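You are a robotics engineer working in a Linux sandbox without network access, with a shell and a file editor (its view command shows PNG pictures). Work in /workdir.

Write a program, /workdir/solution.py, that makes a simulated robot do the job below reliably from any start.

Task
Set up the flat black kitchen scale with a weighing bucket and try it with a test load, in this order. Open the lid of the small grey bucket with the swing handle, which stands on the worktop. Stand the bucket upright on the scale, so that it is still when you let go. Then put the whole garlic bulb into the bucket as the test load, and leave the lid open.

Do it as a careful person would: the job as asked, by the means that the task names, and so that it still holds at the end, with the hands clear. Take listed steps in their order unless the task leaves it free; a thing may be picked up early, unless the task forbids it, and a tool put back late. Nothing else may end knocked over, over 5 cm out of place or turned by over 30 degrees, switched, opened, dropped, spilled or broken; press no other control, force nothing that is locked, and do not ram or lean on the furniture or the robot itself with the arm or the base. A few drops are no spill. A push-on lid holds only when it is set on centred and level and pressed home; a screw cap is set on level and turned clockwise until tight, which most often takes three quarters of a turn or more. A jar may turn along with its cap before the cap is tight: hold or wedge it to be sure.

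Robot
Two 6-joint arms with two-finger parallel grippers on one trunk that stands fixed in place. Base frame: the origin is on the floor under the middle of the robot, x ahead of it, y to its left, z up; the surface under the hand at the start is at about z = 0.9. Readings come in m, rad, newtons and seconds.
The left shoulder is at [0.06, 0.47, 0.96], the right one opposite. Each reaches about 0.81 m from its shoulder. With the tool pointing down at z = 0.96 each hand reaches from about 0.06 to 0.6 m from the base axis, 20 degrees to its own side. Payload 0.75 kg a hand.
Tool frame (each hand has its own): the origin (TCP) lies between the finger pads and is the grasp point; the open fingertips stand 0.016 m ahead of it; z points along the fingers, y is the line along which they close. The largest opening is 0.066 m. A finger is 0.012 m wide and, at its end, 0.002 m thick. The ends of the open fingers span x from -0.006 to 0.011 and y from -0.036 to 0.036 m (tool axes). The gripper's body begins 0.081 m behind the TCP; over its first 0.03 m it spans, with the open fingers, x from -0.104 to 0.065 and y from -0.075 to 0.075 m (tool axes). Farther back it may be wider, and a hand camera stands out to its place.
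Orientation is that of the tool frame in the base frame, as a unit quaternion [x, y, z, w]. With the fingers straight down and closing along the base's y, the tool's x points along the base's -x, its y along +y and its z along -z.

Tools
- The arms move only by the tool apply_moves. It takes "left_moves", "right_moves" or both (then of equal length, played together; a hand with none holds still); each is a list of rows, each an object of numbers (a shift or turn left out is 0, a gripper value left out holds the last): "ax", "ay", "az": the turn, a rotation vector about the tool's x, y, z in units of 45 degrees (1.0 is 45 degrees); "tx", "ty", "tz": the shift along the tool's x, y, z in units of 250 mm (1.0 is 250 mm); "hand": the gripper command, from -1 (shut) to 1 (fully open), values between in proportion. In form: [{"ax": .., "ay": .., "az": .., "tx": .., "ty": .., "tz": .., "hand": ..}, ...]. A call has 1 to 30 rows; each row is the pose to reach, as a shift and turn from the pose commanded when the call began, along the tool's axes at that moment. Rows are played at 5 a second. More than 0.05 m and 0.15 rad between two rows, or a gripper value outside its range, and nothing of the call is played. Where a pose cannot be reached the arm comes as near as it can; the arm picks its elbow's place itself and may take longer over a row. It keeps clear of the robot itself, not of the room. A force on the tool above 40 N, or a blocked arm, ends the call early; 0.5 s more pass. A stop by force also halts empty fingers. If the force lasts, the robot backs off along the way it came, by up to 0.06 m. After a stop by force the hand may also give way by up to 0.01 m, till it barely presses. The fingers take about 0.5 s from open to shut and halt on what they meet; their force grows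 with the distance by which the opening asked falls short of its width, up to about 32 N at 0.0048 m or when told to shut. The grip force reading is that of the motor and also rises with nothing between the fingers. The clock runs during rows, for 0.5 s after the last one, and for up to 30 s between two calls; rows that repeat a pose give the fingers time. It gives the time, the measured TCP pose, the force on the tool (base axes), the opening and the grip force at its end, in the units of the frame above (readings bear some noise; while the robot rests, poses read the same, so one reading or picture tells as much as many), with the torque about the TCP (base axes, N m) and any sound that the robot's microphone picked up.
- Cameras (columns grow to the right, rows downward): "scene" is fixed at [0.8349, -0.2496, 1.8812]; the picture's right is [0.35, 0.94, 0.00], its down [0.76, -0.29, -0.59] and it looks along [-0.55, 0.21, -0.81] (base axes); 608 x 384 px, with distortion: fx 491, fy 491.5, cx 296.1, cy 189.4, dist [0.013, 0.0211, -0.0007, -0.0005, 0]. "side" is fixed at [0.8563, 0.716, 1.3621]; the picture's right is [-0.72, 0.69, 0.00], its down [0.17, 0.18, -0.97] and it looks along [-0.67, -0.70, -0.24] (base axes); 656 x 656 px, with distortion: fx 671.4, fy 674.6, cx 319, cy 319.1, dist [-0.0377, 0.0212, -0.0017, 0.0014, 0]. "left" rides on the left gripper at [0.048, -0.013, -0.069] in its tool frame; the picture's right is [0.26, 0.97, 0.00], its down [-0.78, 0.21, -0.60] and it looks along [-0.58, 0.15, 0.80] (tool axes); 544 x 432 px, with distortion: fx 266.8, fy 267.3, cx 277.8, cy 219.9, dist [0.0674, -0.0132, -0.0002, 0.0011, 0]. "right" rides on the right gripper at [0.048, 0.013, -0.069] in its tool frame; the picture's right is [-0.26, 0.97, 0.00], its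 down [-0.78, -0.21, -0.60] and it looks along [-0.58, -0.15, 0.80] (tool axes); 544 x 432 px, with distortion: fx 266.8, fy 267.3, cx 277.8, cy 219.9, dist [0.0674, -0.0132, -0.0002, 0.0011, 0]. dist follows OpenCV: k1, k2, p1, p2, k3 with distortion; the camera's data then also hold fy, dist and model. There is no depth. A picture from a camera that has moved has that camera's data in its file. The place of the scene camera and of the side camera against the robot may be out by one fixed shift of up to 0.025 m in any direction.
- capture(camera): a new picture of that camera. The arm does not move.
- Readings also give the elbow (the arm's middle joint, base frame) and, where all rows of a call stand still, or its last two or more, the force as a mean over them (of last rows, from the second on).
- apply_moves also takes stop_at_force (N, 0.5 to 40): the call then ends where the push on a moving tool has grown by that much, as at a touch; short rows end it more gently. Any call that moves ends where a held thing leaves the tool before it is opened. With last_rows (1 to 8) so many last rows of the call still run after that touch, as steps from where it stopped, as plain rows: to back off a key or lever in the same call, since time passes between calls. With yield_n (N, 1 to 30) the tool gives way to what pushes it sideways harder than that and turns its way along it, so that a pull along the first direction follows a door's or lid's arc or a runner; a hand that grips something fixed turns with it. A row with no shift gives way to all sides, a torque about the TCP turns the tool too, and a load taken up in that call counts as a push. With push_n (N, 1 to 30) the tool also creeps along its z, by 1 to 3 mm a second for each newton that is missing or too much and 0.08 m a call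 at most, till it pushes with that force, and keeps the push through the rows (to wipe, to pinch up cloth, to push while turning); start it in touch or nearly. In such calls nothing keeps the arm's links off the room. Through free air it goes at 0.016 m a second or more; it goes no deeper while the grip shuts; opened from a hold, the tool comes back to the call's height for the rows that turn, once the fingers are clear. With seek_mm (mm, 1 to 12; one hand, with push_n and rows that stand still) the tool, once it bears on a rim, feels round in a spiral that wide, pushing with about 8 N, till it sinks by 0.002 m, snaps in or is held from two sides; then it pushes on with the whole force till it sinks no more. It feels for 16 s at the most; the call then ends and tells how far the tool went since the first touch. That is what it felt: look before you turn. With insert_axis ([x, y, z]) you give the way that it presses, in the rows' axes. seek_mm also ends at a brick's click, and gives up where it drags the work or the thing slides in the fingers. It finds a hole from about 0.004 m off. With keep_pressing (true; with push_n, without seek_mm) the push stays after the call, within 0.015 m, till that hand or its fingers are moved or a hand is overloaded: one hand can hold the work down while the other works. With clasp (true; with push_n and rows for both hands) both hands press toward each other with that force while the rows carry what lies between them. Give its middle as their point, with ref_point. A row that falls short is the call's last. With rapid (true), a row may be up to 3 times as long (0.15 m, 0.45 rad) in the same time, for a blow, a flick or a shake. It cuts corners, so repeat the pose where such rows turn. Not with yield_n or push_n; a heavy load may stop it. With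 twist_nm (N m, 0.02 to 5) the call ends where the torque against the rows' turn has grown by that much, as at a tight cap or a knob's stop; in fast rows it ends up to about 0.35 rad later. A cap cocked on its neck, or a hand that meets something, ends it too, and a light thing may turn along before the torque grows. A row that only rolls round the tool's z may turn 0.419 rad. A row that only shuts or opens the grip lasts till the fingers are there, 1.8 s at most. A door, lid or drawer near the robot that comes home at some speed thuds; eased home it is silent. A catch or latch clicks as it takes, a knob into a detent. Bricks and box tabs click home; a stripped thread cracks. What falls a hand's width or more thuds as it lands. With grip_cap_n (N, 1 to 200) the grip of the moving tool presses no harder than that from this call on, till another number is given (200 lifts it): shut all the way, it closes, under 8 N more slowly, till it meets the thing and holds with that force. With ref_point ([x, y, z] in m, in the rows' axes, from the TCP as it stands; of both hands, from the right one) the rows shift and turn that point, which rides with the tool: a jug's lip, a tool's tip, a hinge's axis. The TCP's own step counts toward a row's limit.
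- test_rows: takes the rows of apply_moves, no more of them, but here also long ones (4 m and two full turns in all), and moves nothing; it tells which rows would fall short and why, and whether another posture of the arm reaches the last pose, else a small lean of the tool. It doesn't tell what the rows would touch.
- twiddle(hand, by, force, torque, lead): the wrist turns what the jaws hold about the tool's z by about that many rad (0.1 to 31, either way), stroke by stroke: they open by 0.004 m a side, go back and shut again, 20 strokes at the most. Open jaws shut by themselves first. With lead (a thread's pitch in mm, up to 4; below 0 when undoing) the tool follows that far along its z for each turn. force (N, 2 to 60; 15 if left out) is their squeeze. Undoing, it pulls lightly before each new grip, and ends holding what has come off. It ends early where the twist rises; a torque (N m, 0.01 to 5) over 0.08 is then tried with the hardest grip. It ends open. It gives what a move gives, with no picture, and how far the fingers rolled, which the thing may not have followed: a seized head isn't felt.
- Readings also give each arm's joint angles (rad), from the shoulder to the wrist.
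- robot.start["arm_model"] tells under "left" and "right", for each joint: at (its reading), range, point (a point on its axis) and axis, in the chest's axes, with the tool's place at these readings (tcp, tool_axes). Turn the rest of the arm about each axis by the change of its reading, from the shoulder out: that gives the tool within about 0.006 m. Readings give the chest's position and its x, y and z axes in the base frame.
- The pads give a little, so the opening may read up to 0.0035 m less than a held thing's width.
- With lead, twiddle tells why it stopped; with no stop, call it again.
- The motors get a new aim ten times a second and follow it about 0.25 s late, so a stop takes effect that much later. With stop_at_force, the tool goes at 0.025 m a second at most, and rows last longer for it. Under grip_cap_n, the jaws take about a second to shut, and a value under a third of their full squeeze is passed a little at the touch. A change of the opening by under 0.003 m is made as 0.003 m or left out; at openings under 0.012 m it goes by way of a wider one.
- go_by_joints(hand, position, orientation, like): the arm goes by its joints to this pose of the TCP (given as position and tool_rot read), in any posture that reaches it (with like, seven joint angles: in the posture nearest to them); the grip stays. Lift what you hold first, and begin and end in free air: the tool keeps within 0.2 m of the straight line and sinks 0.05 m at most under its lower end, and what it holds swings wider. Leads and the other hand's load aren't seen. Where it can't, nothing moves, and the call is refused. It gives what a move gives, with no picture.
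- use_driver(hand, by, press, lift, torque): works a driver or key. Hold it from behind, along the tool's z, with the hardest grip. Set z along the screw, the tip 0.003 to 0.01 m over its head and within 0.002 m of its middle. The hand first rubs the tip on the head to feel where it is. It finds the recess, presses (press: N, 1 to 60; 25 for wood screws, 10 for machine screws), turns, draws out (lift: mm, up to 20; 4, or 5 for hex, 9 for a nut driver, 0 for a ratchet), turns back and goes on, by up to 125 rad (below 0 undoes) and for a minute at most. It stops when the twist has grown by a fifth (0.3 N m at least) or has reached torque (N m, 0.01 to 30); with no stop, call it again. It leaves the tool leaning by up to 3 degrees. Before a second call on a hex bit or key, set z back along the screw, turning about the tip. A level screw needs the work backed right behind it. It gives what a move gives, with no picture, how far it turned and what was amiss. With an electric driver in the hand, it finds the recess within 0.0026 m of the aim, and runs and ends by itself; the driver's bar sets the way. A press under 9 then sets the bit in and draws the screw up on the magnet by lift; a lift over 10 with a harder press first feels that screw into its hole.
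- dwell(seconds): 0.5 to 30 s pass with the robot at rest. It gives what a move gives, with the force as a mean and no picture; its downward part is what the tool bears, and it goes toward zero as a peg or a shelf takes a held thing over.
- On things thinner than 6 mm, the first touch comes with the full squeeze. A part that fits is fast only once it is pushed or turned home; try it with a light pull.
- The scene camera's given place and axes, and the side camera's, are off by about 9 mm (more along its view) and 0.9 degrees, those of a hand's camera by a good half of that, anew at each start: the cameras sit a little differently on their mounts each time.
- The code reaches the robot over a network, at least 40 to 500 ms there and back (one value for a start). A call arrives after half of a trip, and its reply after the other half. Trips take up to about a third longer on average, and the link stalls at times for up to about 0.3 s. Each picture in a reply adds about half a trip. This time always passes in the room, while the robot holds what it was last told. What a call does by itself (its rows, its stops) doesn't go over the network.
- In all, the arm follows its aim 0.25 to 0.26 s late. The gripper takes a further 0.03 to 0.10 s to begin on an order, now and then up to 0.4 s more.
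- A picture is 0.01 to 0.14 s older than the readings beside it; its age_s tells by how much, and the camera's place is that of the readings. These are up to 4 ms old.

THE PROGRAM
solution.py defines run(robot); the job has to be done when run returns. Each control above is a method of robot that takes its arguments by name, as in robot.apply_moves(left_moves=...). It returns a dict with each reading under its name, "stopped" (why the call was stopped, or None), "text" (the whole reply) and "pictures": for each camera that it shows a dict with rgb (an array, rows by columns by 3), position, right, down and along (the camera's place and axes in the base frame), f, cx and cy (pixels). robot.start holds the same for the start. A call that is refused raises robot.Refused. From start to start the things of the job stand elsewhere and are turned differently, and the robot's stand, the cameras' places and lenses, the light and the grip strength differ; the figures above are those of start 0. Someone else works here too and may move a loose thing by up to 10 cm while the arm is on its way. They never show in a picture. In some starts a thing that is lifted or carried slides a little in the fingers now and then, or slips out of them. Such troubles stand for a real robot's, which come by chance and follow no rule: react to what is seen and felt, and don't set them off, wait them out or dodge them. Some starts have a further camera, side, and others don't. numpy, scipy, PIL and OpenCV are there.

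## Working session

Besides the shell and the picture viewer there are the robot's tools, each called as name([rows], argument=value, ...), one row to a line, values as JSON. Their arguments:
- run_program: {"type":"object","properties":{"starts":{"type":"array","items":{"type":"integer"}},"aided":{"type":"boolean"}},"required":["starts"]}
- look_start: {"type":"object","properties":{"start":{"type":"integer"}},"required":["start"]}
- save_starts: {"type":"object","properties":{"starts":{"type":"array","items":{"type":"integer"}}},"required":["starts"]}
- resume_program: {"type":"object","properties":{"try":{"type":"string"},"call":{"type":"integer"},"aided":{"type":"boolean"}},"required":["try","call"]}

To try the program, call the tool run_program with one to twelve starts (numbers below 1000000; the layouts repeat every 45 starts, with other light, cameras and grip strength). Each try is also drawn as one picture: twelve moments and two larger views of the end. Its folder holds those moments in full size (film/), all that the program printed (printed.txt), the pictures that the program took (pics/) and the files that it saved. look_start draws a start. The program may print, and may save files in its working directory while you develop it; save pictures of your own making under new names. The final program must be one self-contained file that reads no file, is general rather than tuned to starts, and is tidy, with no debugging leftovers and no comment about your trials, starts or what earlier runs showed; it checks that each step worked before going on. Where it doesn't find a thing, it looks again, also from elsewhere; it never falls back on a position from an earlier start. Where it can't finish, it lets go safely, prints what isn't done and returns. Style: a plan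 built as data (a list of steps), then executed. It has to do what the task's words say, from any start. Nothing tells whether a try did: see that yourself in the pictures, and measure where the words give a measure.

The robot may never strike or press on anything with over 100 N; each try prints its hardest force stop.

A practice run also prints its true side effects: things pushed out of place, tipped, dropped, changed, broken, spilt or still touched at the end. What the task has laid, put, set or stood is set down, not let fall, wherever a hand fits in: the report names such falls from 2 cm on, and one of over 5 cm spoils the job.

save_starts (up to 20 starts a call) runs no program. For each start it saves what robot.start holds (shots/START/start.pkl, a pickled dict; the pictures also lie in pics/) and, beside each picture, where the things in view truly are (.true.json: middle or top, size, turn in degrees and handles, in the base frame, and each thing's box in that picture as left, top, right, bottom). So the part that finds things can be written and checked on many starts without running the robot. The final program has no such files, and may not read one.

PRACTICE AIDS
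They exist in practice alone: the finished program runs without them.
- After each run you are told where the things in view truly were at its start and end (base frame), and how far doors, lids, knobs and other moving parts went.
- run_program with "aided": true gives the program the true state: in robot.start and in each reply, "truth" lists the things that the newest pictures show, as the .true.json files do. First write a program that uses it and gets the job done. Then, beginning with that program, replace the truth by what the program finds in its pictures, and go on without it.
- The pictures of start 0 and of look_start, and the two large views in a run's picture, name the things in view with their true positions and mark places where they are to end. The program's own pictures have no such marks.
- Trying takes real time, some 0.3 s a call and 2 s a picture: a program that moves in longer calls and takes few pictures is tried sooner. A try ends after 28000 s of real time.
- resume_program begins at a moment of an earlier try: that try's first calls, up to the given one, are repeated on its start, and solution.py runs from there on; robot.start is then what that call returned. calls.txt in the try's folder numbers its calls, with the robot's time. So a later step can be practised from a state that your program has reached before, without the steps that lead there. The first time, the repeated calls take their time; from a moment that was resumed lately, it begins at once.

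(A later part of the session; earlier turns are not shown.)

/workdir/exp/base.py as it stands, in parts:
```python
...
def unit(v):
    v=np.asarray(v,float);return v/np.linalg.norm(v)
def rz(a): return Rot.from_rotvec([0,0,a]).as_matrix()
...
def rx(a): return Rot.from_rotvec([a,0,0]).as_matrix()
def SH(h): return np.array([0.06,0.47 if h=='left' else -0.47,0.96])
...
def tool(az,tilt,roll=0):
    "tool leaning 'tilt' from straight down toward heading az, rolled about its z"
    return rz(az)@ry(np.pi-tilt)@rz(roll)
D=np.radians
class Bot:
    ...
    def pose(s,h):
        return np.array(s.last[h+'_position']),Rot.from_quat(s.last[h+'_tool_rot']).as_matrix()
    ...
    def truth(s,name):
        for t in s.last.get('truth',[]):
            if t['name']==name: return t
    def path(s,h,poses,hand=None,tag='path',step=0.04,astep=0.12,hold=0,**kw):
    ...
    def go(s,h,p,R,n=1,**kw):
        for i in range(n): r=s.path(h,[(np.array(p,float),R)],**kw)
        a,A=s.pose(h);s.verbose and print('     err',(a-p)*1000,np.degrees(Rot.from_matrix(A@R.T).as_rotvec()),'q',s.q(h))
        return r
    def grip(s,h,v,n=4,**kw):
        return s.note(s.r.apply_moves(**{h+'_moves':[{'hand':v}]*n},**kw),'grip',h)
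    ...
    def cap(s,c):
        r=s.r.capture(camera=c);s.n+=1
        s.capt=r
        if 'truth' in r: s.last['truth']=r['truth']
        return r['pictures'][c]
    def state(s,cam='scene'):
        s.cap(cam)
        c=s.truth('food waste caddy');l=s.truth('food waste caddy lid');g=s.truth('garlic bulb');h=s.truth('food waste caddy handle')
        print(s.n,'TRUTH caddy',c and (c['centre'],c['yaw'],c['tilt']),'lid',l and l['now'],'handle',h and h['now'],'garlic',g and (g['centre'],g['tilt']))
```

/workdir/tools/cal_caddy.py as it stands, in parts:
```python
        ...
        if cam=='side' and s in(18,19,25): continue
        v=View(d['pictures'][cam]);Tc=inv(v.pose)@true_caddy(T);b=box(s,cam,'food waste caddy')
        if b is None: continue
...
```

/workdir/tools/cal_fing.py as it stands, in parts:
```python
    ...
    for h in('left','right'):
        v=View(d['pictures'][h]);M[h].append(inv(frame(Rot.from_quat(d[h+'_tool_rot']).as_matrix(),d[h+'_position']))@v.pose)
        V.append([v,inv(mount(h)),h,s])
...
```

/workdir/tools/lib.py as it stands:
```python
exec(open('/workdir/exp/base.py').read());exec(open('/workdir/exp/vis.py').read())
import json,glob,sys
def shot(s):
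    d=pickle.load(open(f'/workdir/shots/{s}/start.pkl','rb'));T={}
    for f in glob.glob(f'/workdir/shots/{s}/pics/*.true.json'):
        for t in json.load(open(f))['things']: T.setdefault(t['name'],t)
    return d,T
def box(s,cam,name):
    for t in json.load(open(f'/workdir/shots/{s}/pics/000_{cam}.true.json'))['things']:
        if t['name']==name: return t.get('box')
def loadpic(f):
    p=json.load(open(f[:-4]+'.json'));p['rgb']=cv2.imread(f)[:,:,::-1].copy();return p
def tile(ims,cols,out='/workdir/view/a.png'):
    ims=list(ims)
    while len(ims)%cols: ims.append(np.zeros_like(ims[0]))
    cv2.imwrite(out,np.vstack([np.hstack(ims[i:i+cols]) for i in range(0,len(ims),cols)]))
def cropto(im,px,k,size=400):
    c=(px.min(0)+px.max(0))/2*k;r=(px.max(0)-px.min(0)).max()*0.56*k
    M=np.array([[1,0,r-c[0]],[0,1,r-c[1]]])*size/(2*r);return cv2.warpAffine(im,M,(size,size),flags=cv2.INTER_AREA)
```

View /workdir/view/b.png

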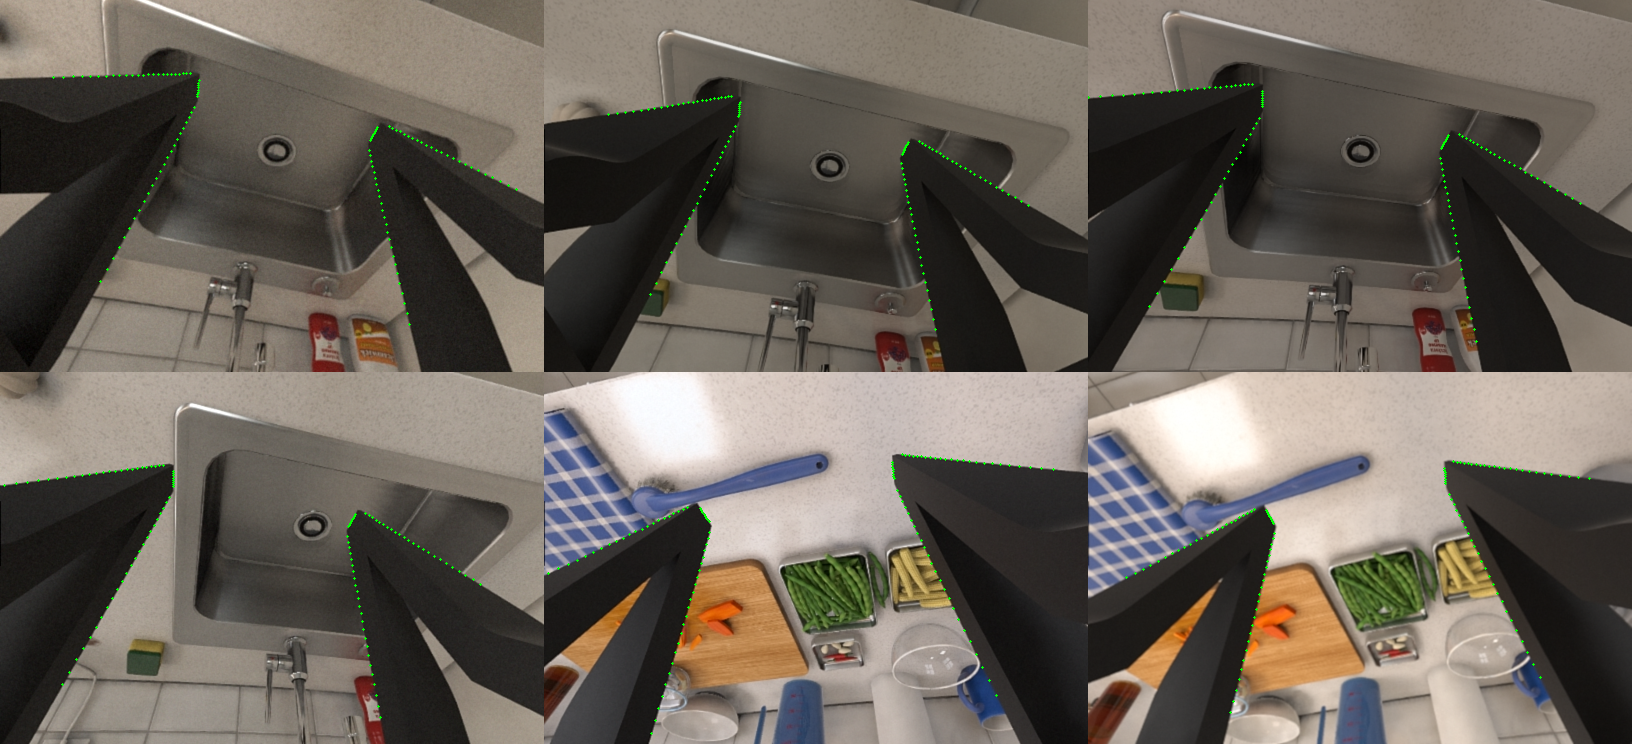

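```bash
cd /workdir; cat > exp/vis.py <<'E'
from scipy.spatial import ConvexHull
def turn(v): return cv2.Rodrigues(np.asarray(v,float))[0]
def frame(R=None,p=(0,0,0)):
    T=np.eye(4);T[:3,3]=p
    if R is not None: T[:3,:3]=R
    return T
def carry(T,P): return P@T[:3,:3].T+T[:3,3]
def twist(T): return np.r_[T[:3,3],cv2.Rodrigues(T[:3,:3])[0][:,0]]
def step(x): return frame(turn(x[3:]),x[:3])
def standing(x,y,yaw,z=0.9): return frame(rz(yaw),(x,y,z))
def yaw_of(T): return np.arctan2(T[1,0],T[0,0])
def wrap(a): return (a+np.pi)%(2*np.pi)-np.pi
inv=np.linalg.inv
NB=12
class View:
    def __init__(s,pic):
        s.rgb=pic['rgb'];s.pose=frame(np.column_stack([pic['right'],pic['down'],pic['along']]),pic['position'])
        u,_,vt=np.linalg.svd(s.pose[:3,:3]);s.pose[:3,:3]=u@vt
        s.f=np.array([pic['f'],pic.get('fy',pic['f'])]);s.c=np.array([pic['cx'],pic['cy']]);s.dist=np.array(pic.get('dist',np.zeros(5)),float)
        s.tone=np.log(s.rgb.astype(np.float32).mean(2)+25);s.soft=cv2.GaussianBlur(s.tone,(0,0),0.7)
        s.free=np.ones(s.tone.shape,np.uint8);s.maps={}
    def pixels(s,P):
        xy=np.clip(P[...,:2]/np.maximum(P[...,2:],0.005),-1.6,1.6);x,y=xy[...,0],xy[...,1];r=x*x+y*y;k1,k2,p1,p2,k3=s.dist
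        g=1+r*(k1+r*(k2+r*k3))
        return np.stack([x*g+2*p1*x*y+p2*(r+2*x*x),y*g+p1*(r+2*y*y)+2*p2*x*y],-1)*s.f+s.c
    def cell(s,px):
        H,W=s.tone.shape;i=np.round(px).astype(int);return np.clip(i[...,1],0,H-1),np.clip(i[...,0],0,W-1)
    def usable(s,px,m=3):
        H,W=s.tone.shape;ok=(px[...,0]>m)&(px[...,0]<W-1-m)&(px[...,1]>m)&(px[...,1]<H-1-m)
        return ok&(s.free[s.cell(px)]>0)
    def profiles(s,px,n,reach):
        d=np.arange(-reach-1,reach+1.01,0.5);t=n[:,::-1]*[-1,1]
        q=px[:,None,None]+d[None,:,None,None]*n[:,None,None]+np.array([-1.5,0,1.5])[None,None,:,None]*t[:,None,None]
        q=q.reshape(len(px),-1,2).astype(np.float32)
        v=cv2.remap(s.soft,q[...,0],q[...,1],cv2.INTER_LINEAR,borderMode=cv2.BORDER_REPLICATE).reshape(len(px),len(d),3).mean(2)
        g=v[:,2:]-v[:,:-2];d=d[1:-1]
        return d,g*s.usable(px[:,None]+d[None,:,None]*n[:,None],1)
    def edge_maps(s,spread):
        "per normal direction: how much an edge of that direction stands out nearby"
        if spread not in s.maps:
            t=cv2.GaussianBlur(s.tone,(0,0),1.1);gx=cv2.Sobel(t,-1,1,0)/8;gy=cv2.Sobel(t,-1,0,1)/8
            m=gx*gx+gy*gy;w=m/(m+0.016**2)*s.free;a=np.arctan2(gy,gx);k=cv2.getStructuringElement(cv2.MORPH_ELLIPSE,(2*spread+1,)*2)
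            M=np.array([cv2.GaussianBlur(cv2.dilate(w*np.cos(a-np.pi*i/NB)**12,k),(0,0),0.5*spread+0.3) for i in range(NB)])
            s.maps[spread]=M-0.6*M.mean(0)
        return s.maps[spread]
    def plain(s):
        "how even and colourless the picture is, 0..1"
        if 'plain' not in s.maps:
            t=cv2.GaussianBlur(s.tone,(0,0),1.3);m=np.hypot(cv2.Sobel(t,-1,1,0),cv2.Sobel(t,-1,0,1))/8
            c=np.log(cv2.GaussianBlur(s.rgb,(0,0),1.5).astype(np.float32)+15);c-=c.mean(2,keepdims=True);c-=np.median(c.reshape(-1,3)[::7],axis=0)
            s.maps['plain']=np.exp(-(cv2.blur(m,(3,3))/0.03)**2-(np.linalg.norm(c,axis=2)/0.2)**2)
        return s.maps['plain']
def ring(a,b,r,z,n=6,y0=0):
    t=np.linspace(0,np.pi/2,n);o=[]
    for k,(sx,sy) in enumerate([(1,1),(-1,1),(-1,-1),(1,-1)]):
        o.append(np.c_[sx*(a-r)+r*np.cos(t+k*np.pi/2),y0+sy*(b-r)+r*np.sin(t+k*np.pi/2),np.full(n,z)])
    return np.vstack(o)
def planes(V):
    e=ConvexHull(V).equations;return e[np.unique(np.round(e,3),axis=0,return_index=True)[1]]
def hidden(eye,P,E,shrink=0.0007):
    a=E[:,:3]@eye+E[:,3]+shrink;b=(P-eye)@E[:,:3].T
    t=-a/np.where(np.abs(b)<1e-9,1e-9,b)
    lo=np.where(b<0,t,0).max(1);hi=np.where(b>=0,t,1).min(1)
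    return lo<np.minimum(hi,1)
class Shape:
    def __init__(s,parts,pol=None,short=None,inner=None):
        s.parts=parts;s.A=np.vstack(parts);s.E=[planes(v) for v in parts]
        s.pol=np.zeros(len(parts)) if pol is None else np.array(pol);s.short=np.zeros(len(parts)) if short is None else np.array(short);s.inner=inner
def outline(view,T,sh,gap=5,crop=True):
    eye=inv(T)[:3,3];out=[];base=0
    for k,V in enumerate(sh.parts):
        C=carry(T,V)
        if C[:,2].min()>0.008:
            xy=(C[:,:2]/C[:,2:]).astype(np.float32);h=cv2.convexHull(xy,returnPoints=False)[:,0];h=np.r_[h,h[0]]
            L=np.r_[0,np.cumsum(np.linalg.norm(np.diff(xy[h],axis=0),axis=1))]*view.f[0]
            at=np.arange(gap/2,min(L[-1],4000),gap);j=np.searchsorted(L,at)-1;w=(at-L[j])/(L[j+1]-L[j])
            za,zb=C[h[j],2],C[h[j+1],2];w=w*za/(w*za+(1-w)*zb)
            out.append(np.c_[h[j]+base,h[j+1]+base,w,np.full(len(j),k)][np.linalg.norm(V[h[j]]-V[h[j+1]],axis=1)>=sh.short[k]])
        base+=len(V)
    if not out: return np.zeros((0,4))
    S=np.vstack(out)
    if crop: S=S[view.usable(view.pixels(carry(T,pts(sh.A,S))))]
    P=pts(sh.A,S);ok=np.ones(len(S),bool)
    if len(S):
        for k,e in enumerate(sh.E): ok&=~(hidden(eye,P,e)&(S[:,3]!=k))
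    return S[ok]
def pts(A,S,d=0):
    a,b=A[S[:,0].astype(int)],A[S[:,1].astype(int)];return a+(b-a)*(S[:,2:3]+d)
def normals(view,T,A,S):
    px=view.pixels(carry(T,pts(A,S)));t=view.pixels(carry(T,pts(A,S,0.01)))-px;t/=np.linalg.norm(t,axis=1,keepdims=True)+1e-12
    return px,t[:,::-1]*[1,-1]
def peaks(d,g,pol,c=0.03):
    m=np.where(pol[:,None]==0,np.abs(g),np.maximum(g*pol[:,None],0))
    top=(m[:,1:-1]>=m[:,:-2])&(m[:,1:-1]>m[:,2:])
    den=m[:,:-2]-2*m[:,1:-1]+m[:,2:]
    at=d[1:-1]+0.25*(m[:,:-2]-m[:,2:])/np.where(den<-1e-9,den,-1)*top
    x=m[:,1:-1]**2
    return at,top*x/(x+c**2)
def assign(at,st,cur,sig):
    w=st*np.exp(-0.5*((at-cur[:,None])/sig)**2);W=w.sum(1)
    return (w*at).sum(1)/(W+1e-9)-cur,W/(W+0.3),w.max(1)
def jac(view,T,P,n):
    p0=view.pixels(carry(T,P))
    return np.stack([((view.pixels(carry(T@step(e*1e-5),P))-p0)*n).sum(1)/1e-5 for e in np.eye(6)],1)
def fit(view,T,sh,sigs=(6,4,3,2,1.3,1),prior=(.03,.03,.03,.06,.06,.06),c=0.03,S0=None):
    A=sh.A;T0=T;L=np.diag(1/np.array(prior)**2)
    for sig in sigs:
        S=outline(view,T,sh) if S0 is None else S0[view.usable(view.pixels(carry(T,pts(A,S0))))]
        if len(S)<10: return T,0,S
        px,n=normals(view,T,A,S);at,st=peaks(*view.profiles(px,n,np.ceil(2.5*sig+1)),sh.pol[S[:,3].astype(int)],c)
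        J=jac(view,T,pts(A,S),n);x=np.zeros(6);x0=twist(inv(T0)@T)
        for _ in range(6):
            r,w,W=assign(at,st,J@x,sig);w=w/(sig*sig*4)
            x+=np.linalg.solve(J.T@(J*w[:,None])+L,J.T@(w*r)-L@(x+x0))
        T=T@step(x)
    return T,W.mean(),S
def rate(view,sh,anchor,Ts,spread,n=90):
    S=outline(view,anchor,sh,gap=2,crop=False)
    if len(S)<10: return np.zeros(len(Ts))
    S=S[np.linspace(0,len(S)-1,n).astype(int)];P=np.vstack([pts(sh.A,S),pts(sh.A,S,0.02)])
    if sh.inner is not None:
        eye=inv(anchor)[:3,3];P=np.vstack([P,sh.inner[~np.any([hidden(eye,sh.inner,e,0.002) for e in sh.E],0)]])
    px=view.pixels(P@Ts[:,:3,:3].transpose(0,2,1)+Ts[:,None,:3,3]);t=px[:,n:2*n]-px[:,:n]
    b=np.round((np.arctan2(t[...,1],t[...,0])/np.pi+0.5)*NB).astype(int)%NB;ok=view.usable(px[:,:n])
    sc=(view.edge_maps(spread)[(b,*view.cell(px[:,:n]))]*ok).sum(1)/(0.7*ok.sum(1)+0.3*n)
    if len(P)>2*n:
        ok=view.usable(px[:,2*n:]);sc*=((view.plain()[view.cell(px[:,2*n:])]*ok).sum(1)+1)/(ok.sum(1)+2)
    return sc
def draw(view,T,sh,k=3,im=None,col=(0,255,0)):
    if im is None: im=cv2.resize(view.rgb[:,:,::-1],None,fx=k,fy=k,interpolation=cv2.INTER_CUBIC)
    S=outline(view,T,sh,gap=3);px=view.pixels(carry(T,pts(sh.A,S)))
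    for p in px: cv2.circle(im,tuple(np.round((p+0.5)*k-0.5).astype(int)),1 if k>1 else 0,col,-1)
    return im,px
CP={'fa': 0.065, 'fb': 0.0525, 'fr': 0.033, 'wa': 0.078, 'wb': 0.0659, 'wr': 0.0346, 'ba': 0.083, 'bb': 0.07, 'br': 0.0385, 'b0': 0.1495, 'b1': 0.157, 'la': 0.0841, 'lb': 0.0712, 'lr': 0.0379, 'l0': 0.159, 'l1': 0.172, 'ch': 0.005, 'ta': 0.0342, 'tb': 0.079, 't0': 0.1599, 't1': 0.167, 'hx': 0.0885, 'ht': 0.0015, 'hw': 0.0064, 'hy': 0.101, 'hr': 0.012, 'h0': 0.0057, 'hz': 0.13, 'ly': 0.001}
def caddy_parts(c):
    "x along the hinge, y toward the tab, z up from the foot"
    g=type('G',(),c)
    body=np.vstack([ring(g.fa,g.fb,g.fr,.001),ring(g.wa,g.wb,g.wr,g.b0)])
    band=np.vstack([ring(g.ba,g.bb,g.br,g.b0),ring(g.ba,g.bb,g.br,g.b1)])
    lid=np.vstack([ring(g.la-i*g.ch,g.lb-i*g.ch,g.lr-i*g.ch,z,y0=g.ly) for i,z in((1,g.l0),(.3,g.l0+.3*g.ch),(0,g.l0+g.ch),(0,g.l1-g.ch),(.3,g.l1-.3*g.ch),(1,g.l1))])
    tab=np.array([[x,y,z] for x in(-g.ta,g.ta) for y,z in((.068,g.t0),(.068,g.t1),(g.tb-.002,g.t0),(g.tb-.002,g.t1),(g.tb,g.t0+.002),(g.tb,g.t1-.002))])
    H=frame(rx(D(4)),(0,0,g.hz))
    def box(xs,ys): return carry(H,np.array([[x,y,z] for x in xs for y in ys for z in(-g.hw,g.hw)]))
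    return [body,band,lid,tab]+[box([s*g.hx-g.ht,s*g.hx+g.ht],[g.h0,-g.hy+g.hr]) for s in(-1,1)]+[box([-g.hx+g.hr,g.hx-g.hr],[-g.hy-g.ht,-g.hy+g.ht])]
def caddy_shape(c):
    inner=np.vstack([ring(.06,.048,.03,.172,2),ring(.03,.02,.01,.172,1),ring(.068,.056,.034,.035,3),ring(.072,.060,.034,.08,3)])
    return Shape(caddy_parts(c),[0,0,0,0,1,1,1],[0,0,0,0,.02,.02,.02],inner)
CADDY=caddy_shape(CP)
def true_caddy(T):
    c=T['food waste caddy'];return standing(c['centre'][0],c['centre'][1],D(c['yaw']+180))
def best_few(Ts,sc,k,apart=0.025,turned=0.5):
    out=[]
    for i in np.argsort(-sc)[:600]:
        if all(np.linalg.norm(Ts[i][:3,3]-T[:3,3])>apart or np.linalg.norm(Ts[i][:3,0]-T[:3,0])>turned for T in out):
            out.append(Ts[i])
            if len(out)==k: break
    return out
def sweep(view,sh,centre,span,yaws,z=0.9,keep=6,prior=(.03,.03,.03,.02,.02,.3)):
    C=inv(view.pose);far=np.linalg.norm(carry(C,np.r_[centre,z+0.1]));gap=max(0.008,5*far/view.f[0]);spread=int(np.clip(round(0.55*gap*view.f[0]/far),2,7))
    G=np.stack(np.meshgrid(*[c+np.arange(-s,s+1e-6,gap) for c,s in zip(centre,span)]),-1).reshape(-1,2);Ts=[];sc=[]
    for a in yaws:
        W=np.tile(standing(0,0,a,z),(len(G),1,1));W[:,:2,3]=G;Ts.append(C@W);sc.append(rate(view,sh,C@standing(*centre,a,z),Ts[-1],spread))
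    res=[fit(view,T,sh,(spread+1,3,2,1.3,1),prior) for T in best_few(np.vstack(Ts),np.concatenate(sc),keep)]
    res=[(T,q*(0.5+rate(view,sh,T,T[None],1)[0]),q) for T,q,S in res]
    return sorted(res,key=lambda r:-r[1])
# ---- fingers
def mount(h):
    s=1 if h=='right' else -1
    a=unit([-0.578,-s*0.155,0.801]);r=unit([-s*0.259,0.966,0]);r=unit(r-a*(a@r));return frame(np.column_stack([r,np.cross(a,r),a]),[0.048,s*0.0132,-0.0695])
FV=np.array([[-.0197,.0053,-.04],[-.0003,0,.0155],[.0095,0,.0155],[.0095,.002,.0155],[.0213,.0243,-.04]])
FS=np.array([[i+o,i+1+o,w,o//5] for o in(0,5) for i,ws in((0,np.linspace(0,.95,24)),(1,np.linspace(.2,.8,8)),(3,np.linspace(.03,.7,24))) for w in ws])
def finger_verts(w):
    V=FV+[0,w/2,0];return [V,V*[1,-1,1]]
def calibrate(view,h,w=0.066):
    M=mount(h);sh=Shape([carry(inv(M),v) for v in finger_verts(w)],[1,-1]);best=None
    for dz in(0,-.008,.008):
        T,q,S=fit(view,frame(None,(0,0,dz)),sh,(20,14,10,7,5,3,2,1.3,1),(.004,.004,.008,.007,.007,.007),0.12,FS)
        if best is None or q>best[1]: best=(M@inv(T),q)
    return best
def mask_fingers(view,M,w):
    m=np.zeros(view.free.shape,np.uint8);base=np.array([[-.02,.004,-.045],[.026,.004,-.045],[.024,.012,-.03],[.026,.03,-.045],[-.025,.007,-.06],[-.02,.03,-.06]])
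    for s,V in zip((1,-1),finger_verts(w)):
        C=carry(inv(M),np.vstack([V,(base+[0,w/2,0])*[1,s,1]]));xy=(C[:,:2]/np.maximum(C[:,2:],0.004)).astype(np.float32);H=cv2.convexHull(xy)[:,0]
        P=np.vstack([np.linspace(a,b,30) for a,b in zip(H,np.roll(H,-1,0))]);cv2.fillPoly(m,[np.round(view.pixels(np.c_[P,np.ones(len(P))])).astype(np.int32)],1)
    view.free=1-cv2.dilate(m,np.ones((9,9),np.uint8))
def refind(view,sh,T,ang=0.16,depth=(-.015,0,.015),yaws=(-.1,0,.1),keep=4,mid=(0,0,.1),prior=(.03,.03,.03,.08,.08,.1)):
    "local search about T (camera from object)"
    g=np.arange(-ang,ang+1e-6,0.02);Q=np.array([frame(turn([a,b,0])) for a in g for b in g]);Ts=[];sc=[];u=unit(carry(T,np.array(mid)))
    for y in yaws:
        for d in depth:
            A=frame(None,u*d)@T@frame(rz(y));Ts.append(Q@A);sc.append(rate(view,sh,A,Ts[-1],4))
    res=[fit(view,T,sh,(6,4,3,2,1.3,1),prior) for T in best_few(np.vstack(Ts),np.concatenate(sc),keep,0.01,0.12)]
    return max(res,key=lambda r:r[1]*len(r[2])/(len(r[2])+40))
E
cat > tools/t_sweep.py <<'E'
exec(open('/workdir/tools/lib.py').read())
bad=[];good={}
for s in range(35):
    d,T=shot(s);W=true_caddy(T);o=[]
    for cam in('scene','side'):
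        v=View(d['pictures'][cam]);t=time.time();r=sweep(v,CADDY,np.array([0.52,-0.08]),(0.25,0.32),D(np.arange(0,360,15)))
        X=v.pose@r[0][0];e=(X[:3,3]-W[:3,3])*1000;ey=np.degrees(wrap(yaw_of(X)-yaw_of(W)))
        alt=[x[1] for x in r[1:] if np.linalg.norm(twist(inv(x[0])@r[0][0])*[10,10,10,1,1,1])>0.4]
        o.append('%s %s %4.0f q%.2f s%.2f/%.2f %.1fs'%(cam,np.round(e).astype(int),ey,r[0][2],r[0][1],max(alt+[0]),time.time()-t))
        if np.linalg.norm(e)>70 or abs(ey)>6: bad.append(cropto(*draw(v,r[0][0],CADDY,3),3,300))
        else: good[s,cam]=r[0][0]
    print(s,*o)
pickle.dump(good,open('/tmp/good.pkl','wb'))
if bad: tile(bad,5)
E
python tools/t_sweep.py
```

```text
0 scene [ 10 -17 -13]    1 q0.69 s0.68/0.35 1.7s side [-12 -20  -2]    2 q0.71 s0.61/0.35 2.6s
1 scene [-24 -17   2]    0 q0.62 s0.56/0.44 1.5s side [-15 -20   1]    3 q0.66 s0.56/0.34 2.2s
2 scene [  7 -16  -5]    1 q0.61 s0.59/0.38 1.5s side [  7 -23   1]    2 q0.74 s0.63/0.61 2.7s
3 scene [-34  10  16]   -0 q0.74 s0.71/0.35 1.8s side [-21   1   0]   -1 q0.76 s0.62/0.62 2.5s
4 scene [  1   1 -10]   -1 q0.69 s0.67/0.45 1.6s side [-12  -9   6]   -0 q0.64 s0.52/0.36 2.4s
5 scene [12 21  6]   14 q0.61 s0.44/0.40 1.0s side [18  9  4]   -1 q0.62 s0.63/0.41 2.6s
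6 scene [ -2 -11  -8]    0 q0.61 s0.62/0.40 1.4s side [-21  11  -1]   -1 q0.72 s0.72/0.41 2.6s
7 scene [-18  -9 -16] -180 q0.69 s0.52/0.44 0.8s side [  0  14 -15]    0 q0.68 s0.67/0.25 2.7s
8 scene [-12  33   1]   -1 q0.69 s0.65/0.33 1.3s side [-3 -8 -1]    1 q0.74 s0.65/0.58 2.6s
9 scene [ 0  8 11]    0 q0.63 s0.60/0.48 1.5s side [ 8 -8 -7]    2 q0.66 s0.54/0.34 2.6s
10 scene [12 22  9]   -1 q0.66 s0.64/0.35 1.6s side [-16  18   0]   -0 q0.65 s0.61/0.43 2.6s
11 scene [ 14 -21  -3]   -1 q0.66 s0.55/0.33 0.9s side [-2  3 -7]    0 q0.69 s0.68/0.44 2.5s
12 scene [ 13 -21   1]    1 q0.74 s0.63/0.40 0.9s side [ 6 -4 -7]   -1 q0.63 s0.59/0.39 2.6s
13 scene [-18   6 -18]   -1 q0.75 s0.67/0.40 1.3s side [-19 -17 -10]    0 q0.72 s0.61/0.51 2.7s
14 scene [17  7  0]    2 q0.66 s0.57/0.38 0.9s side [11 25  8]   -7 q0.61 s0.42/0.41 2.5s
15 scene [22 27 13]   -1 q0.64 s0.63/0.39 1.5s side [-4  1  3]   -2 q0.69 s0.61/0.44 2.7s
16 scene [-6 -9  8]   -0 q0.70 s0.58/0.32 1.2s side [ 6 12 -7]   -0 q0.61 s0.61/0.37 2.7s
17 scene [-11  17  11]    1 q0.63 s0.66/0.40 1.6s side [-19  -7  -4]   -2 q0.67 s0.58/0.49 2.7s
18 scene [26  5 -9]    2 q0.69 s0.60/0.33 1.2s side [ 23 -32 -11]   -7 q0.48 s0.37/0.31 2.5s
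19 scene [-6 -2 -4]    1 q0.70 s0.57/0.46 1.0s side [-10 -33  -5]  176 q0.52 s0.38/0.35 2.4s
20 scene [-4 -6 -4]   -1 q0.70 s0.72/0.37 1.8s side [-19 -13  -9]   -2 q0.68 s0.58/0.39 2.5s
21 scene [-34 -15   3]   -0 q0.72 s0.54/0.50 1.0s side [-13   7  -2]    1 q0.61 s0.59/0.40 2.6s
22 scene [-11  -7   1]    3 q0.66 s0.59/0.50 1.5s side [  3 -17 -10]   -2 q0.67 s0.57/0.34 2.6s
23 scene [-34 -16  -5]   -1 q0.66 s0.61/0.31 1.6s side [-11 -15 -12]   -1 q0.72 s0.63/0.50 2.4s
24 scene [ 19 -27 -10]    0 q0.69 s0.55/0.43 0.8s side [  7 -19  -1]   -0 q0.74 s0.72/0.47 2.2s
25 scene [ 0 -3  4]    0 q0.73 s0.60/0.52 0.8s side [ -1 -15 -20]  179 q0.46 s0.36/0.35 2.0s
26 scene [ 2 -8 17]    1 q0.69 s0.60/0.31 0.8s side [ 5 13  3]   -1 q0.63 s0.58/0.52 2.2s
27 scene [  7 -25   7]    1 q0.73 s0.59/0.30 0.8s side [  0 -31  -3]   -0 q0.70 s0.61/0.47 1.9s
28 scene [  5 -19 -15]    0 q0.77 s0.64/0.39 0.8s side [-11   7  -2]   -0 q0.60 s0.60/0.41 2.2s
29 scene [-26  26  21]    0 q0.70 s0.68/0.31 1.2s side [  0  22 -13]   -1 q0.63 s0.64/0.30 2.3s
30 scene [-18 -34 -13]    1 q0.75 s0.65/0.41 1.2s side [-11 -16 -10]    1 q0.66 s0.69/0.46 2.2s
31 scene [11 -5  2]    0 q0.71 s0.54/0.46 0.7s side [-20   9  -7]   -2 q0.67 s0.65/0.33 2.2s
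32 scene [-3 26 11]   -1 q0.67 s0.52/0.32 0.8s side [-8  9 -9]    0 q0.70 s0.69/0.59 2.2s
33 scene [ 15 -26   5]   -0 q0.60 s0.58/0.53 1.3s side [  9 -20  -9]    1 q0.74 s0.64/0.45 2.1s
34 scene [ 1 -4 10]   -0 q0.64 s0.54/0.52 1.2s side [-5  4 -8]    2 q0.67 s0.66/0.40 2.0s
```

```bash
cd /workdir; cat > exp/bot2.py <<'E'
class Bot2(Bot):
    def __init__(s,robot):
        Bot.__init__(s,robot);s.dp={h:np.zeros(3) for h in('left','right')};s.dR={h:np.eye(3) for h in s.dp};s.M={};s.saved=[];s.T={}
        s.remember()
    def remember(s):
        for t in s.last.get('truth',[]): s.T[t['name']]=t
    def calib(s,h,pic=None):
        pic=pic or s.r.start.get('pictures',{}).get(h) or s.cap(h)
        s.M[h],q=calibrate(View(pic),h,s.last[h+'_width'])
    def read(s,h): return Bot.pose(s,h)
    def true(s,h):
        p,R=s.read(h);return p+s.dp[h],R@s.dR[h]
    def to(s,h,p,R,n=1,**kw): return s.go(h,np.array(p)-s.dp[h],R@s.dR[h].T,n=n,**kw)
    def along(s,h,poses,**kw): return s.path(h,[(p-s.dp[h],R@s.dR[h].T) for p,R in poses],**kw)
    def W(s):
        l=s.T['food waste caddy lid'];c=s.T['food waste caddy'];return standing(c['centre'][0],c['centre'][1],D(c['yaw']+180),c['foot_top_z'][0])
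    def fix(s,h,sh=None,update=True,**kw):
        pic=s.cap(h);s.remember();v=View(pic);w=s.last[h+'_width'];mask_fingers(v,s.M[h],w);p,R=s.true(h);W=s.W()
        T,q,S=refind(v,sh or CADDY,inv(frame(R,p)@s.M[h])@W,**kw);X=W@inv(T)@inv(s.M[h]);p0,R0=s.read(h)
        dp,dR=X[:3,3]-p0,R0.T@X[:3,:3]
        print(s.n,'fix',h,'q%.2f n%d'%(q,len(S)),'dp',np.round(dp*1000,1),'dR(tool)',np.round(np.degrees(twist(frame(dR))[3:]),1),'q',np.round(s.q(h),2))
        s.saved.append(dict(pic=pic,h=h,M=s.M[h],w=w,T=T,W=W,read=frame(R0,p0),q=s.q(h),truth=dict(s.T)));pickle.dump(s.saved,open('fixes.pkl','wb'))
        if update and q>0.3: s.dp[h],s.dR[h]=dp,dR
E
cat > exp/e3.py <<'E'
def run(robot):
    b=Bot2(robot);h='right';b.calib(h);W=b.W()
    lid=b.truth('food waste caddy lid');tab=np.array(lid['handles'][0]);piv=np.array(lid['pivot']);ax=np.array(lid['axis'])
    f=W[:3,1];az=np.arctan2(-f[1],-f[0]);c=carry(W,np.array([0,0,.17]));a0=np.arctan2(*(c-SH(h))[1::-1]);u=rz(a0)[:,0]
    b.to(h,c-u*0.16+[0,0,.12],tool(a0,D(10)));b.fix(h)
    b.to(h,c-u*0.12+[0,0,.06],tool(a0,D(20)));b.fix(h)
    b.to(h,c-u*0.04+[0,0,.12],tool(a0,D(45),D(150)));b.fix(h)
    b.to(h,c-u*0.12+[0,0,.08],tool(a0,D(50),D(90)));b.fix(h)
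    b.to(h,tab+f*0.08+[0,0,.06],tool(az+D(15),D(55),D(90)));b.fix(h)
    R=tool(az+D(10),D(88),D(90))
    b.to(h,tab+f*0.07+[0,0,.01],R,n=2);b.fix(h)
    b.to(h,tab+f*0.035,R,n=2);b.fix(h,ang=0.06)
    b.to(h,tab+f*0.025,R,n=2);b.fix(h,ang=0.06)
    b.to(h,tab+f*0.012,R,n=3,hand=-0.2);print(b.true(h)[0],tab);b.fix(h,update=False,ang=0.04);b.state('side')
    b.grip(h,-1);b.state('side');b.cap(h)
    p0,R0=b.true(h)
    for k in range(1,6):
        Q=Rot.from_rotvec(ax*D(3*k)).as_matrix()
        b.to(h,piv+Q@(p0-piv),Q@R0);print(b.true(h)[0],b.last[h+'_width'],b.last[h+'_wrist_force']);b.state('side')
E
cat exp/base.py exp/vis.py exp/bot2.py exp/e3.py > solution.py
```

```text
(no output)
```

run_program(starts=[20], aided=true)

```text
start 20: the program ran to its end; ended at 37 s after 37 calls; force stops 0; side effects: none; picture: runs/005_start20/film.png
truly, at the start (base frame, m): food waste caddy lid middle [0.417, -0.207, 1.065], turned to -0.0 degrees (shut 0.0, open 108.0); food waste caddy middle [0.418, -0.207, 0.979], turned -84.0 degrees; kitchen scale pan top [0.512, 0.105, 0.918], turned -90.0 degrees; garlic bulb middle [0.311, 0.217, 0.926], turned -138.0 degrees; dish brush middle [0.378, -0.55, 0.92], turned -90.0 degrees; green bean middle [0.536, -0.457, 0.908], turned 88.0 degrees; green bean middle [0.556, -0.432, 0.929], turned 22.0 degrees; green bean middle [0.561, -0.473, 0.924], turned -152.0 degrees; green bean middle [0.547, -0.463, 0.908], turned -92.0 degrees; green bean middle [0.579, -0.449, 0.933], turned 24.0 degrees; food waste caddy handle middle [0.492, -0.2, 1.025], turned to -94.0 degrees (shut -94.0, open 94.0); green bean middle [0.573, -0.493, 0.921], turned 16.0 degrees; green bean middle [0.573, -0.501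, 0.92], turned 18.0 degrees; green bean middle [0.565, -0.457, 0.915], turned 126.0 degrees; green bean middle [0.56, -0.454, 0.908], turned 97.0 degrees; green bean middle [0.58, -0.482, 0.93], turned -139.0 degrees
truly, at the end (base frame, m): food waste caddy lid middle [0.417, -0.207, 1.065], turned to -0.0 degrees (shut 0.0, open 108.0); food waste caddy middle [0.418, -0.207, 0.979], turned -84.0 degrees; kitchen scale pan top [0.512, 0.105, 0.918], turned -90.0 degrees; garlic bulb middle [0.311, 0.217, 0.926], turned -138.0 degrees; food waste caddy handle middle [0.492, -0.2, 1.025], turned to -94.0 degrees (shut -94.0, open 94.0); baby corn middle [0.541, -0.311, 0.911], turned -85.0 degrees; baby corn middle [0.554, -0.308, 0.917], turned -84.0 degrees; baby corn middle [0.57, -0.328, 0.925], turned 19.0 degrees; baby corn middle [0.567, -0.294, 0.91], turned -62.0 degrees; baby corn middle [0.578, -0.344, 0.922], turned 12.0 degrees; kitchen scale tare button middle [0.408, 0.05, 0.919], slid to -0.0 (shut 0.0, open 0.002); baby corn middle [0.594, -0.297, 0.911], turned -64.0 degrees; baby corn middle [0.587, -0.31, 0.915], turned 115.0 degrees; short steel tray middle [0.595, -0.305, 0.91], turned -90.0 degrees; green bean middle [0.556, -0.432, 0.929], turned 22.0 degrees; baby corn middle [0.619, -0.308, 0.912], turned -88.0 degrees
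truly, parts that move: food waste caddy lid turns from 0 (shut) to 108 (open) degrees: -0 at the start, -0 to -0 on the way, -0 at the end; food waste caddy handle turns from -94 (shut) to 94 (open) degrees: -94 at the start, -94 to -94 on the way, -94 at the end; kitchen scale tare button slides from 0 (shut) to 2 (open) mm: -0 at the start, -0 to -0 on the way, -0 at the end
2 fix right q0.56 n167 dp [ 4.4 -5.1 -2.7] dR(tool) [ 1.1 -1.1 -1.2] q [ 0.63 -0.28  1.44 -0.    1.82  0.  ]
4 fix right q0.54 n196 dp [-3.1 -4.9 -2.2] dR(tool) [ 1.3 -1.8  0.1] q [ 0.65 -0.28  1.67  0.01  1.43  0.02]
6 fix right q0.85 n172 dp [-1.6 -2.7  1.4] dR(tool) [-0.8  0.8 -0.1] q [ 0.64 -0.31  1.68 -0.01  0.95  2.63]
8 fix right q0.69 n160 dp [-4.4 -0.   1.8] dR(tool) [-0.8 -1.  -0.8] q [ 0.66 -0.59  2.02 -0.05  0.84  1.63]
10 fix right q0.53 n216 dp [-11.    3.3  -0.9] dR(tool) [-3.9 -1.1  0.4] q [ 1.28 -0.58  2.16 -0.85  1.01  2.75]
13 fix right q0.49 n228 dp [-12.4   5.4  -3.2] dR(tool) [-4.8 -0.7  0.2] q [ 1.34 -0.56  2.31 -1.16  0.97  3.06]
16 fix right q0.49 n228 dp [-11.9   7.   -4.3] dR(tool) [-5.  -1.   0.2] q [ 1.33 -0.56  2.31 -1.16  0.96  3.06]
19 fix right q0.48 n226 dp [-10.5   3.8  -5.8] dR(tool) [-5.4  0.  -0.6] q [ 1.32 -0.56  2.31 -1.17  0.95  3.06]
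[ 0.2722 -0.2253  1.1014] [ 0.342 -0.215  1.063]
23 fix right q0.55 n207 dp [-9.2  1.4 -6.2] dR(tool) [-5.4  1.2 -1. ] q [ 1.28 -0.56  2.33 -1.18  0.91  3.05]
24 TRUTH caddy ([0.418, -0.207, 0.979], -84.0, 0) lid -0.0 handle -94.0 garlic ([0.311, 0.217, 0.926], 0)
25 grip t=29.6 right [ 0.2828 -0.2291  1.1064] F [2.1, -4.4, 1.3] T [0.15, 0.17, 0.29] w 0.0 g 24.9  [] 
26 TRUTH caddy ([0.418, -0.207, 0.979], -84.0, 0) lid -0.0 handle -94.0 garlic ([0.311, 0.217, 0.926], 0)
[ 0.2734 -0.2251  1.1065] 0.0 [-2.6, -4.4, -7.0]
29 TRUTH caddy ([0.418, -0.207, 0.979], -84.0, 0) lid -0.0 handle -94.0 garlic ([0.311, 0.217, 0.926], 0)
[ 0.2777 -0.2243  1.1237] 0.0 [-2.8, -5.3, -8.2]
31 TRUTH caddy ([0.418, -0.207, 0.979], -84.0, 0) lid -0.0 handle -94.0 garlic ([0.311, 0.217, 0.926], 0)
[ 0.2809 -0.2257  1.1351] 0.0 [-3.0, -8.2, -9.3]
33 TRUTH caddy ([0.418, -0.207, 0.979], -84.0, 0) lid -0.0 handle -94.0 garlic ([0.311, 0.217, 0.926], 0)
[ 0.286  -0.2244  1.1453] 0.0 [-4.9, -7.8, -9.3]
35 TRUTH caddy ([0.418, -0.207, 0.979], -84.0, 0) lid -0.0 handle -94.0 garlic ([0.311, 0.217, 0.926], 0)
[ 0.2901 -0.2226  1.1553] 0.0 [-5.4, -8.0, -9.6]
37 TRUTH caddy ([0.418, -0.207, 0.979], -84.0, 0) lid -0.0 handle -94.0 garlic ([0.311, 0.217, 0.926], 0)
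```

```bash
cd /workdir; cat > tools/showfix.py <<'E'
exec(open('/workdir/tools/lib.py').read())
F=pickle.load(open(sys.argv[1]+'/fixes.pkl','rb'));idx=list(map(int,sys.argv[2:])) or range(len(F));ims=[]
for i in idx:
    f=F[i];v=View(f['pic']);mask_fingers(v,f['M'],f['w']);v.rgb=(255*(v.rgb/255.)**0.8).astype(np.uint8);v.rgb[v.free==0,2]=120
    ims.append(draw(v,f['T'],CADDY,1)[0])
tile(ims,3)
E
python tools/showfix.py runs/005_start20 0 1 2 3 4 5
```

```text
(no output)
```

View /workdir/view/a.png

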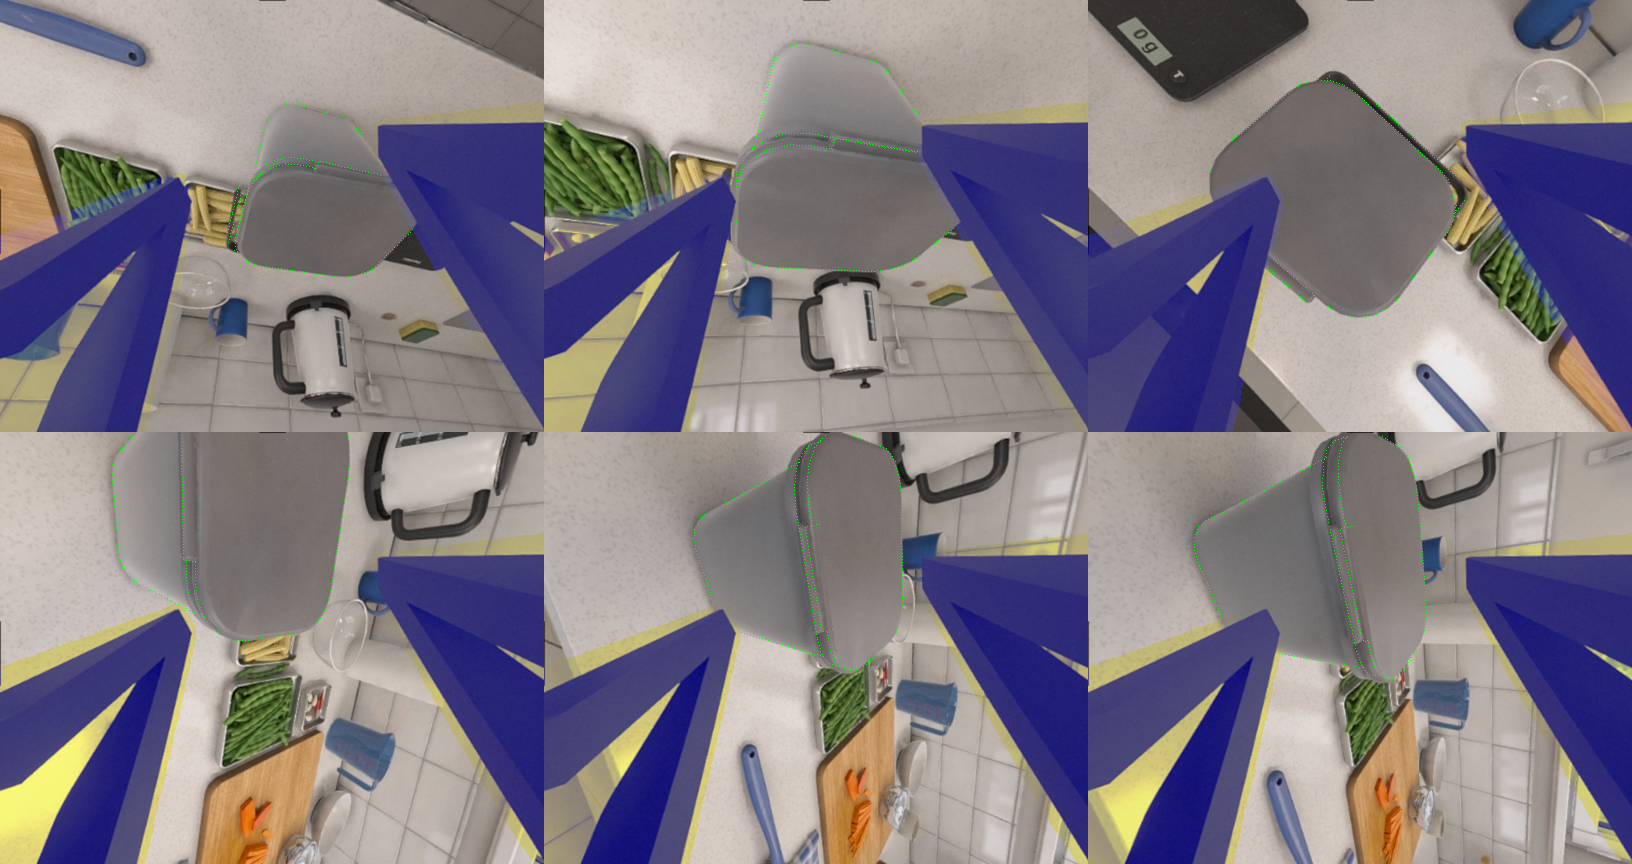

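```bash
cd /workdir; cat > exp/e3.py <<'E'
def run(robot):
    b=Bot2(robot);h='right';b.calib(h);W=b.W()
    lid=b.truth('food waste caddy lid');tab=np.array(lid['handles'][0]);piv=np.array(lid['pivot']);ax=np.array(lid['axis'])
    f=W[:3,1];az=np.arctan2(-f[1],-f[0]);c=carry(W,np.array([0,0,.17]));a0=np.arctan2(*(c-SH(h))[1::-1]);u=rz(a0)[:,0]
    b.to(h,tab+f*0.07+[0,0,.06],tool(az+D(15),D(55),D(-90)));b.fix(h)
    R=tool(az+D(10),D(88),D(-90))
    b.to(h,tab+f*0.07+[0,0,.01],R,n=2);b.fix(h)
    b.to(h,tab+f*0.035,R,n=2);b.fix(h,ang=0.06)
    b.to(h,tab+f*0.025,R,n=2);b.fix(h,ang=0.06)
    b.to(h,tab+f*0.012,R,n=3,hand=-0.5);print(b.true(h)[0],tab);b.fix(h,update=False,ang=0.04);b.state('side')
    b.grip(h,-1);b.state('side');b.cap(h)
    p0,R0=b.true(h)
    for k in range(1,6):
        Q=Rot.from_rotvec(ax*D(3*k)).as_matrix()
        b.to(h,piv+Q@(p0-piv),Q@R0);print(b.true(h)[0],b.last[h+'_width'],b.last[h+'_wrist_force']);b.state('side')
E
cat exp/base.py exp/vis.py exp/bot2.py exp/e3.py > solution.py
```

```text
(no output)
```

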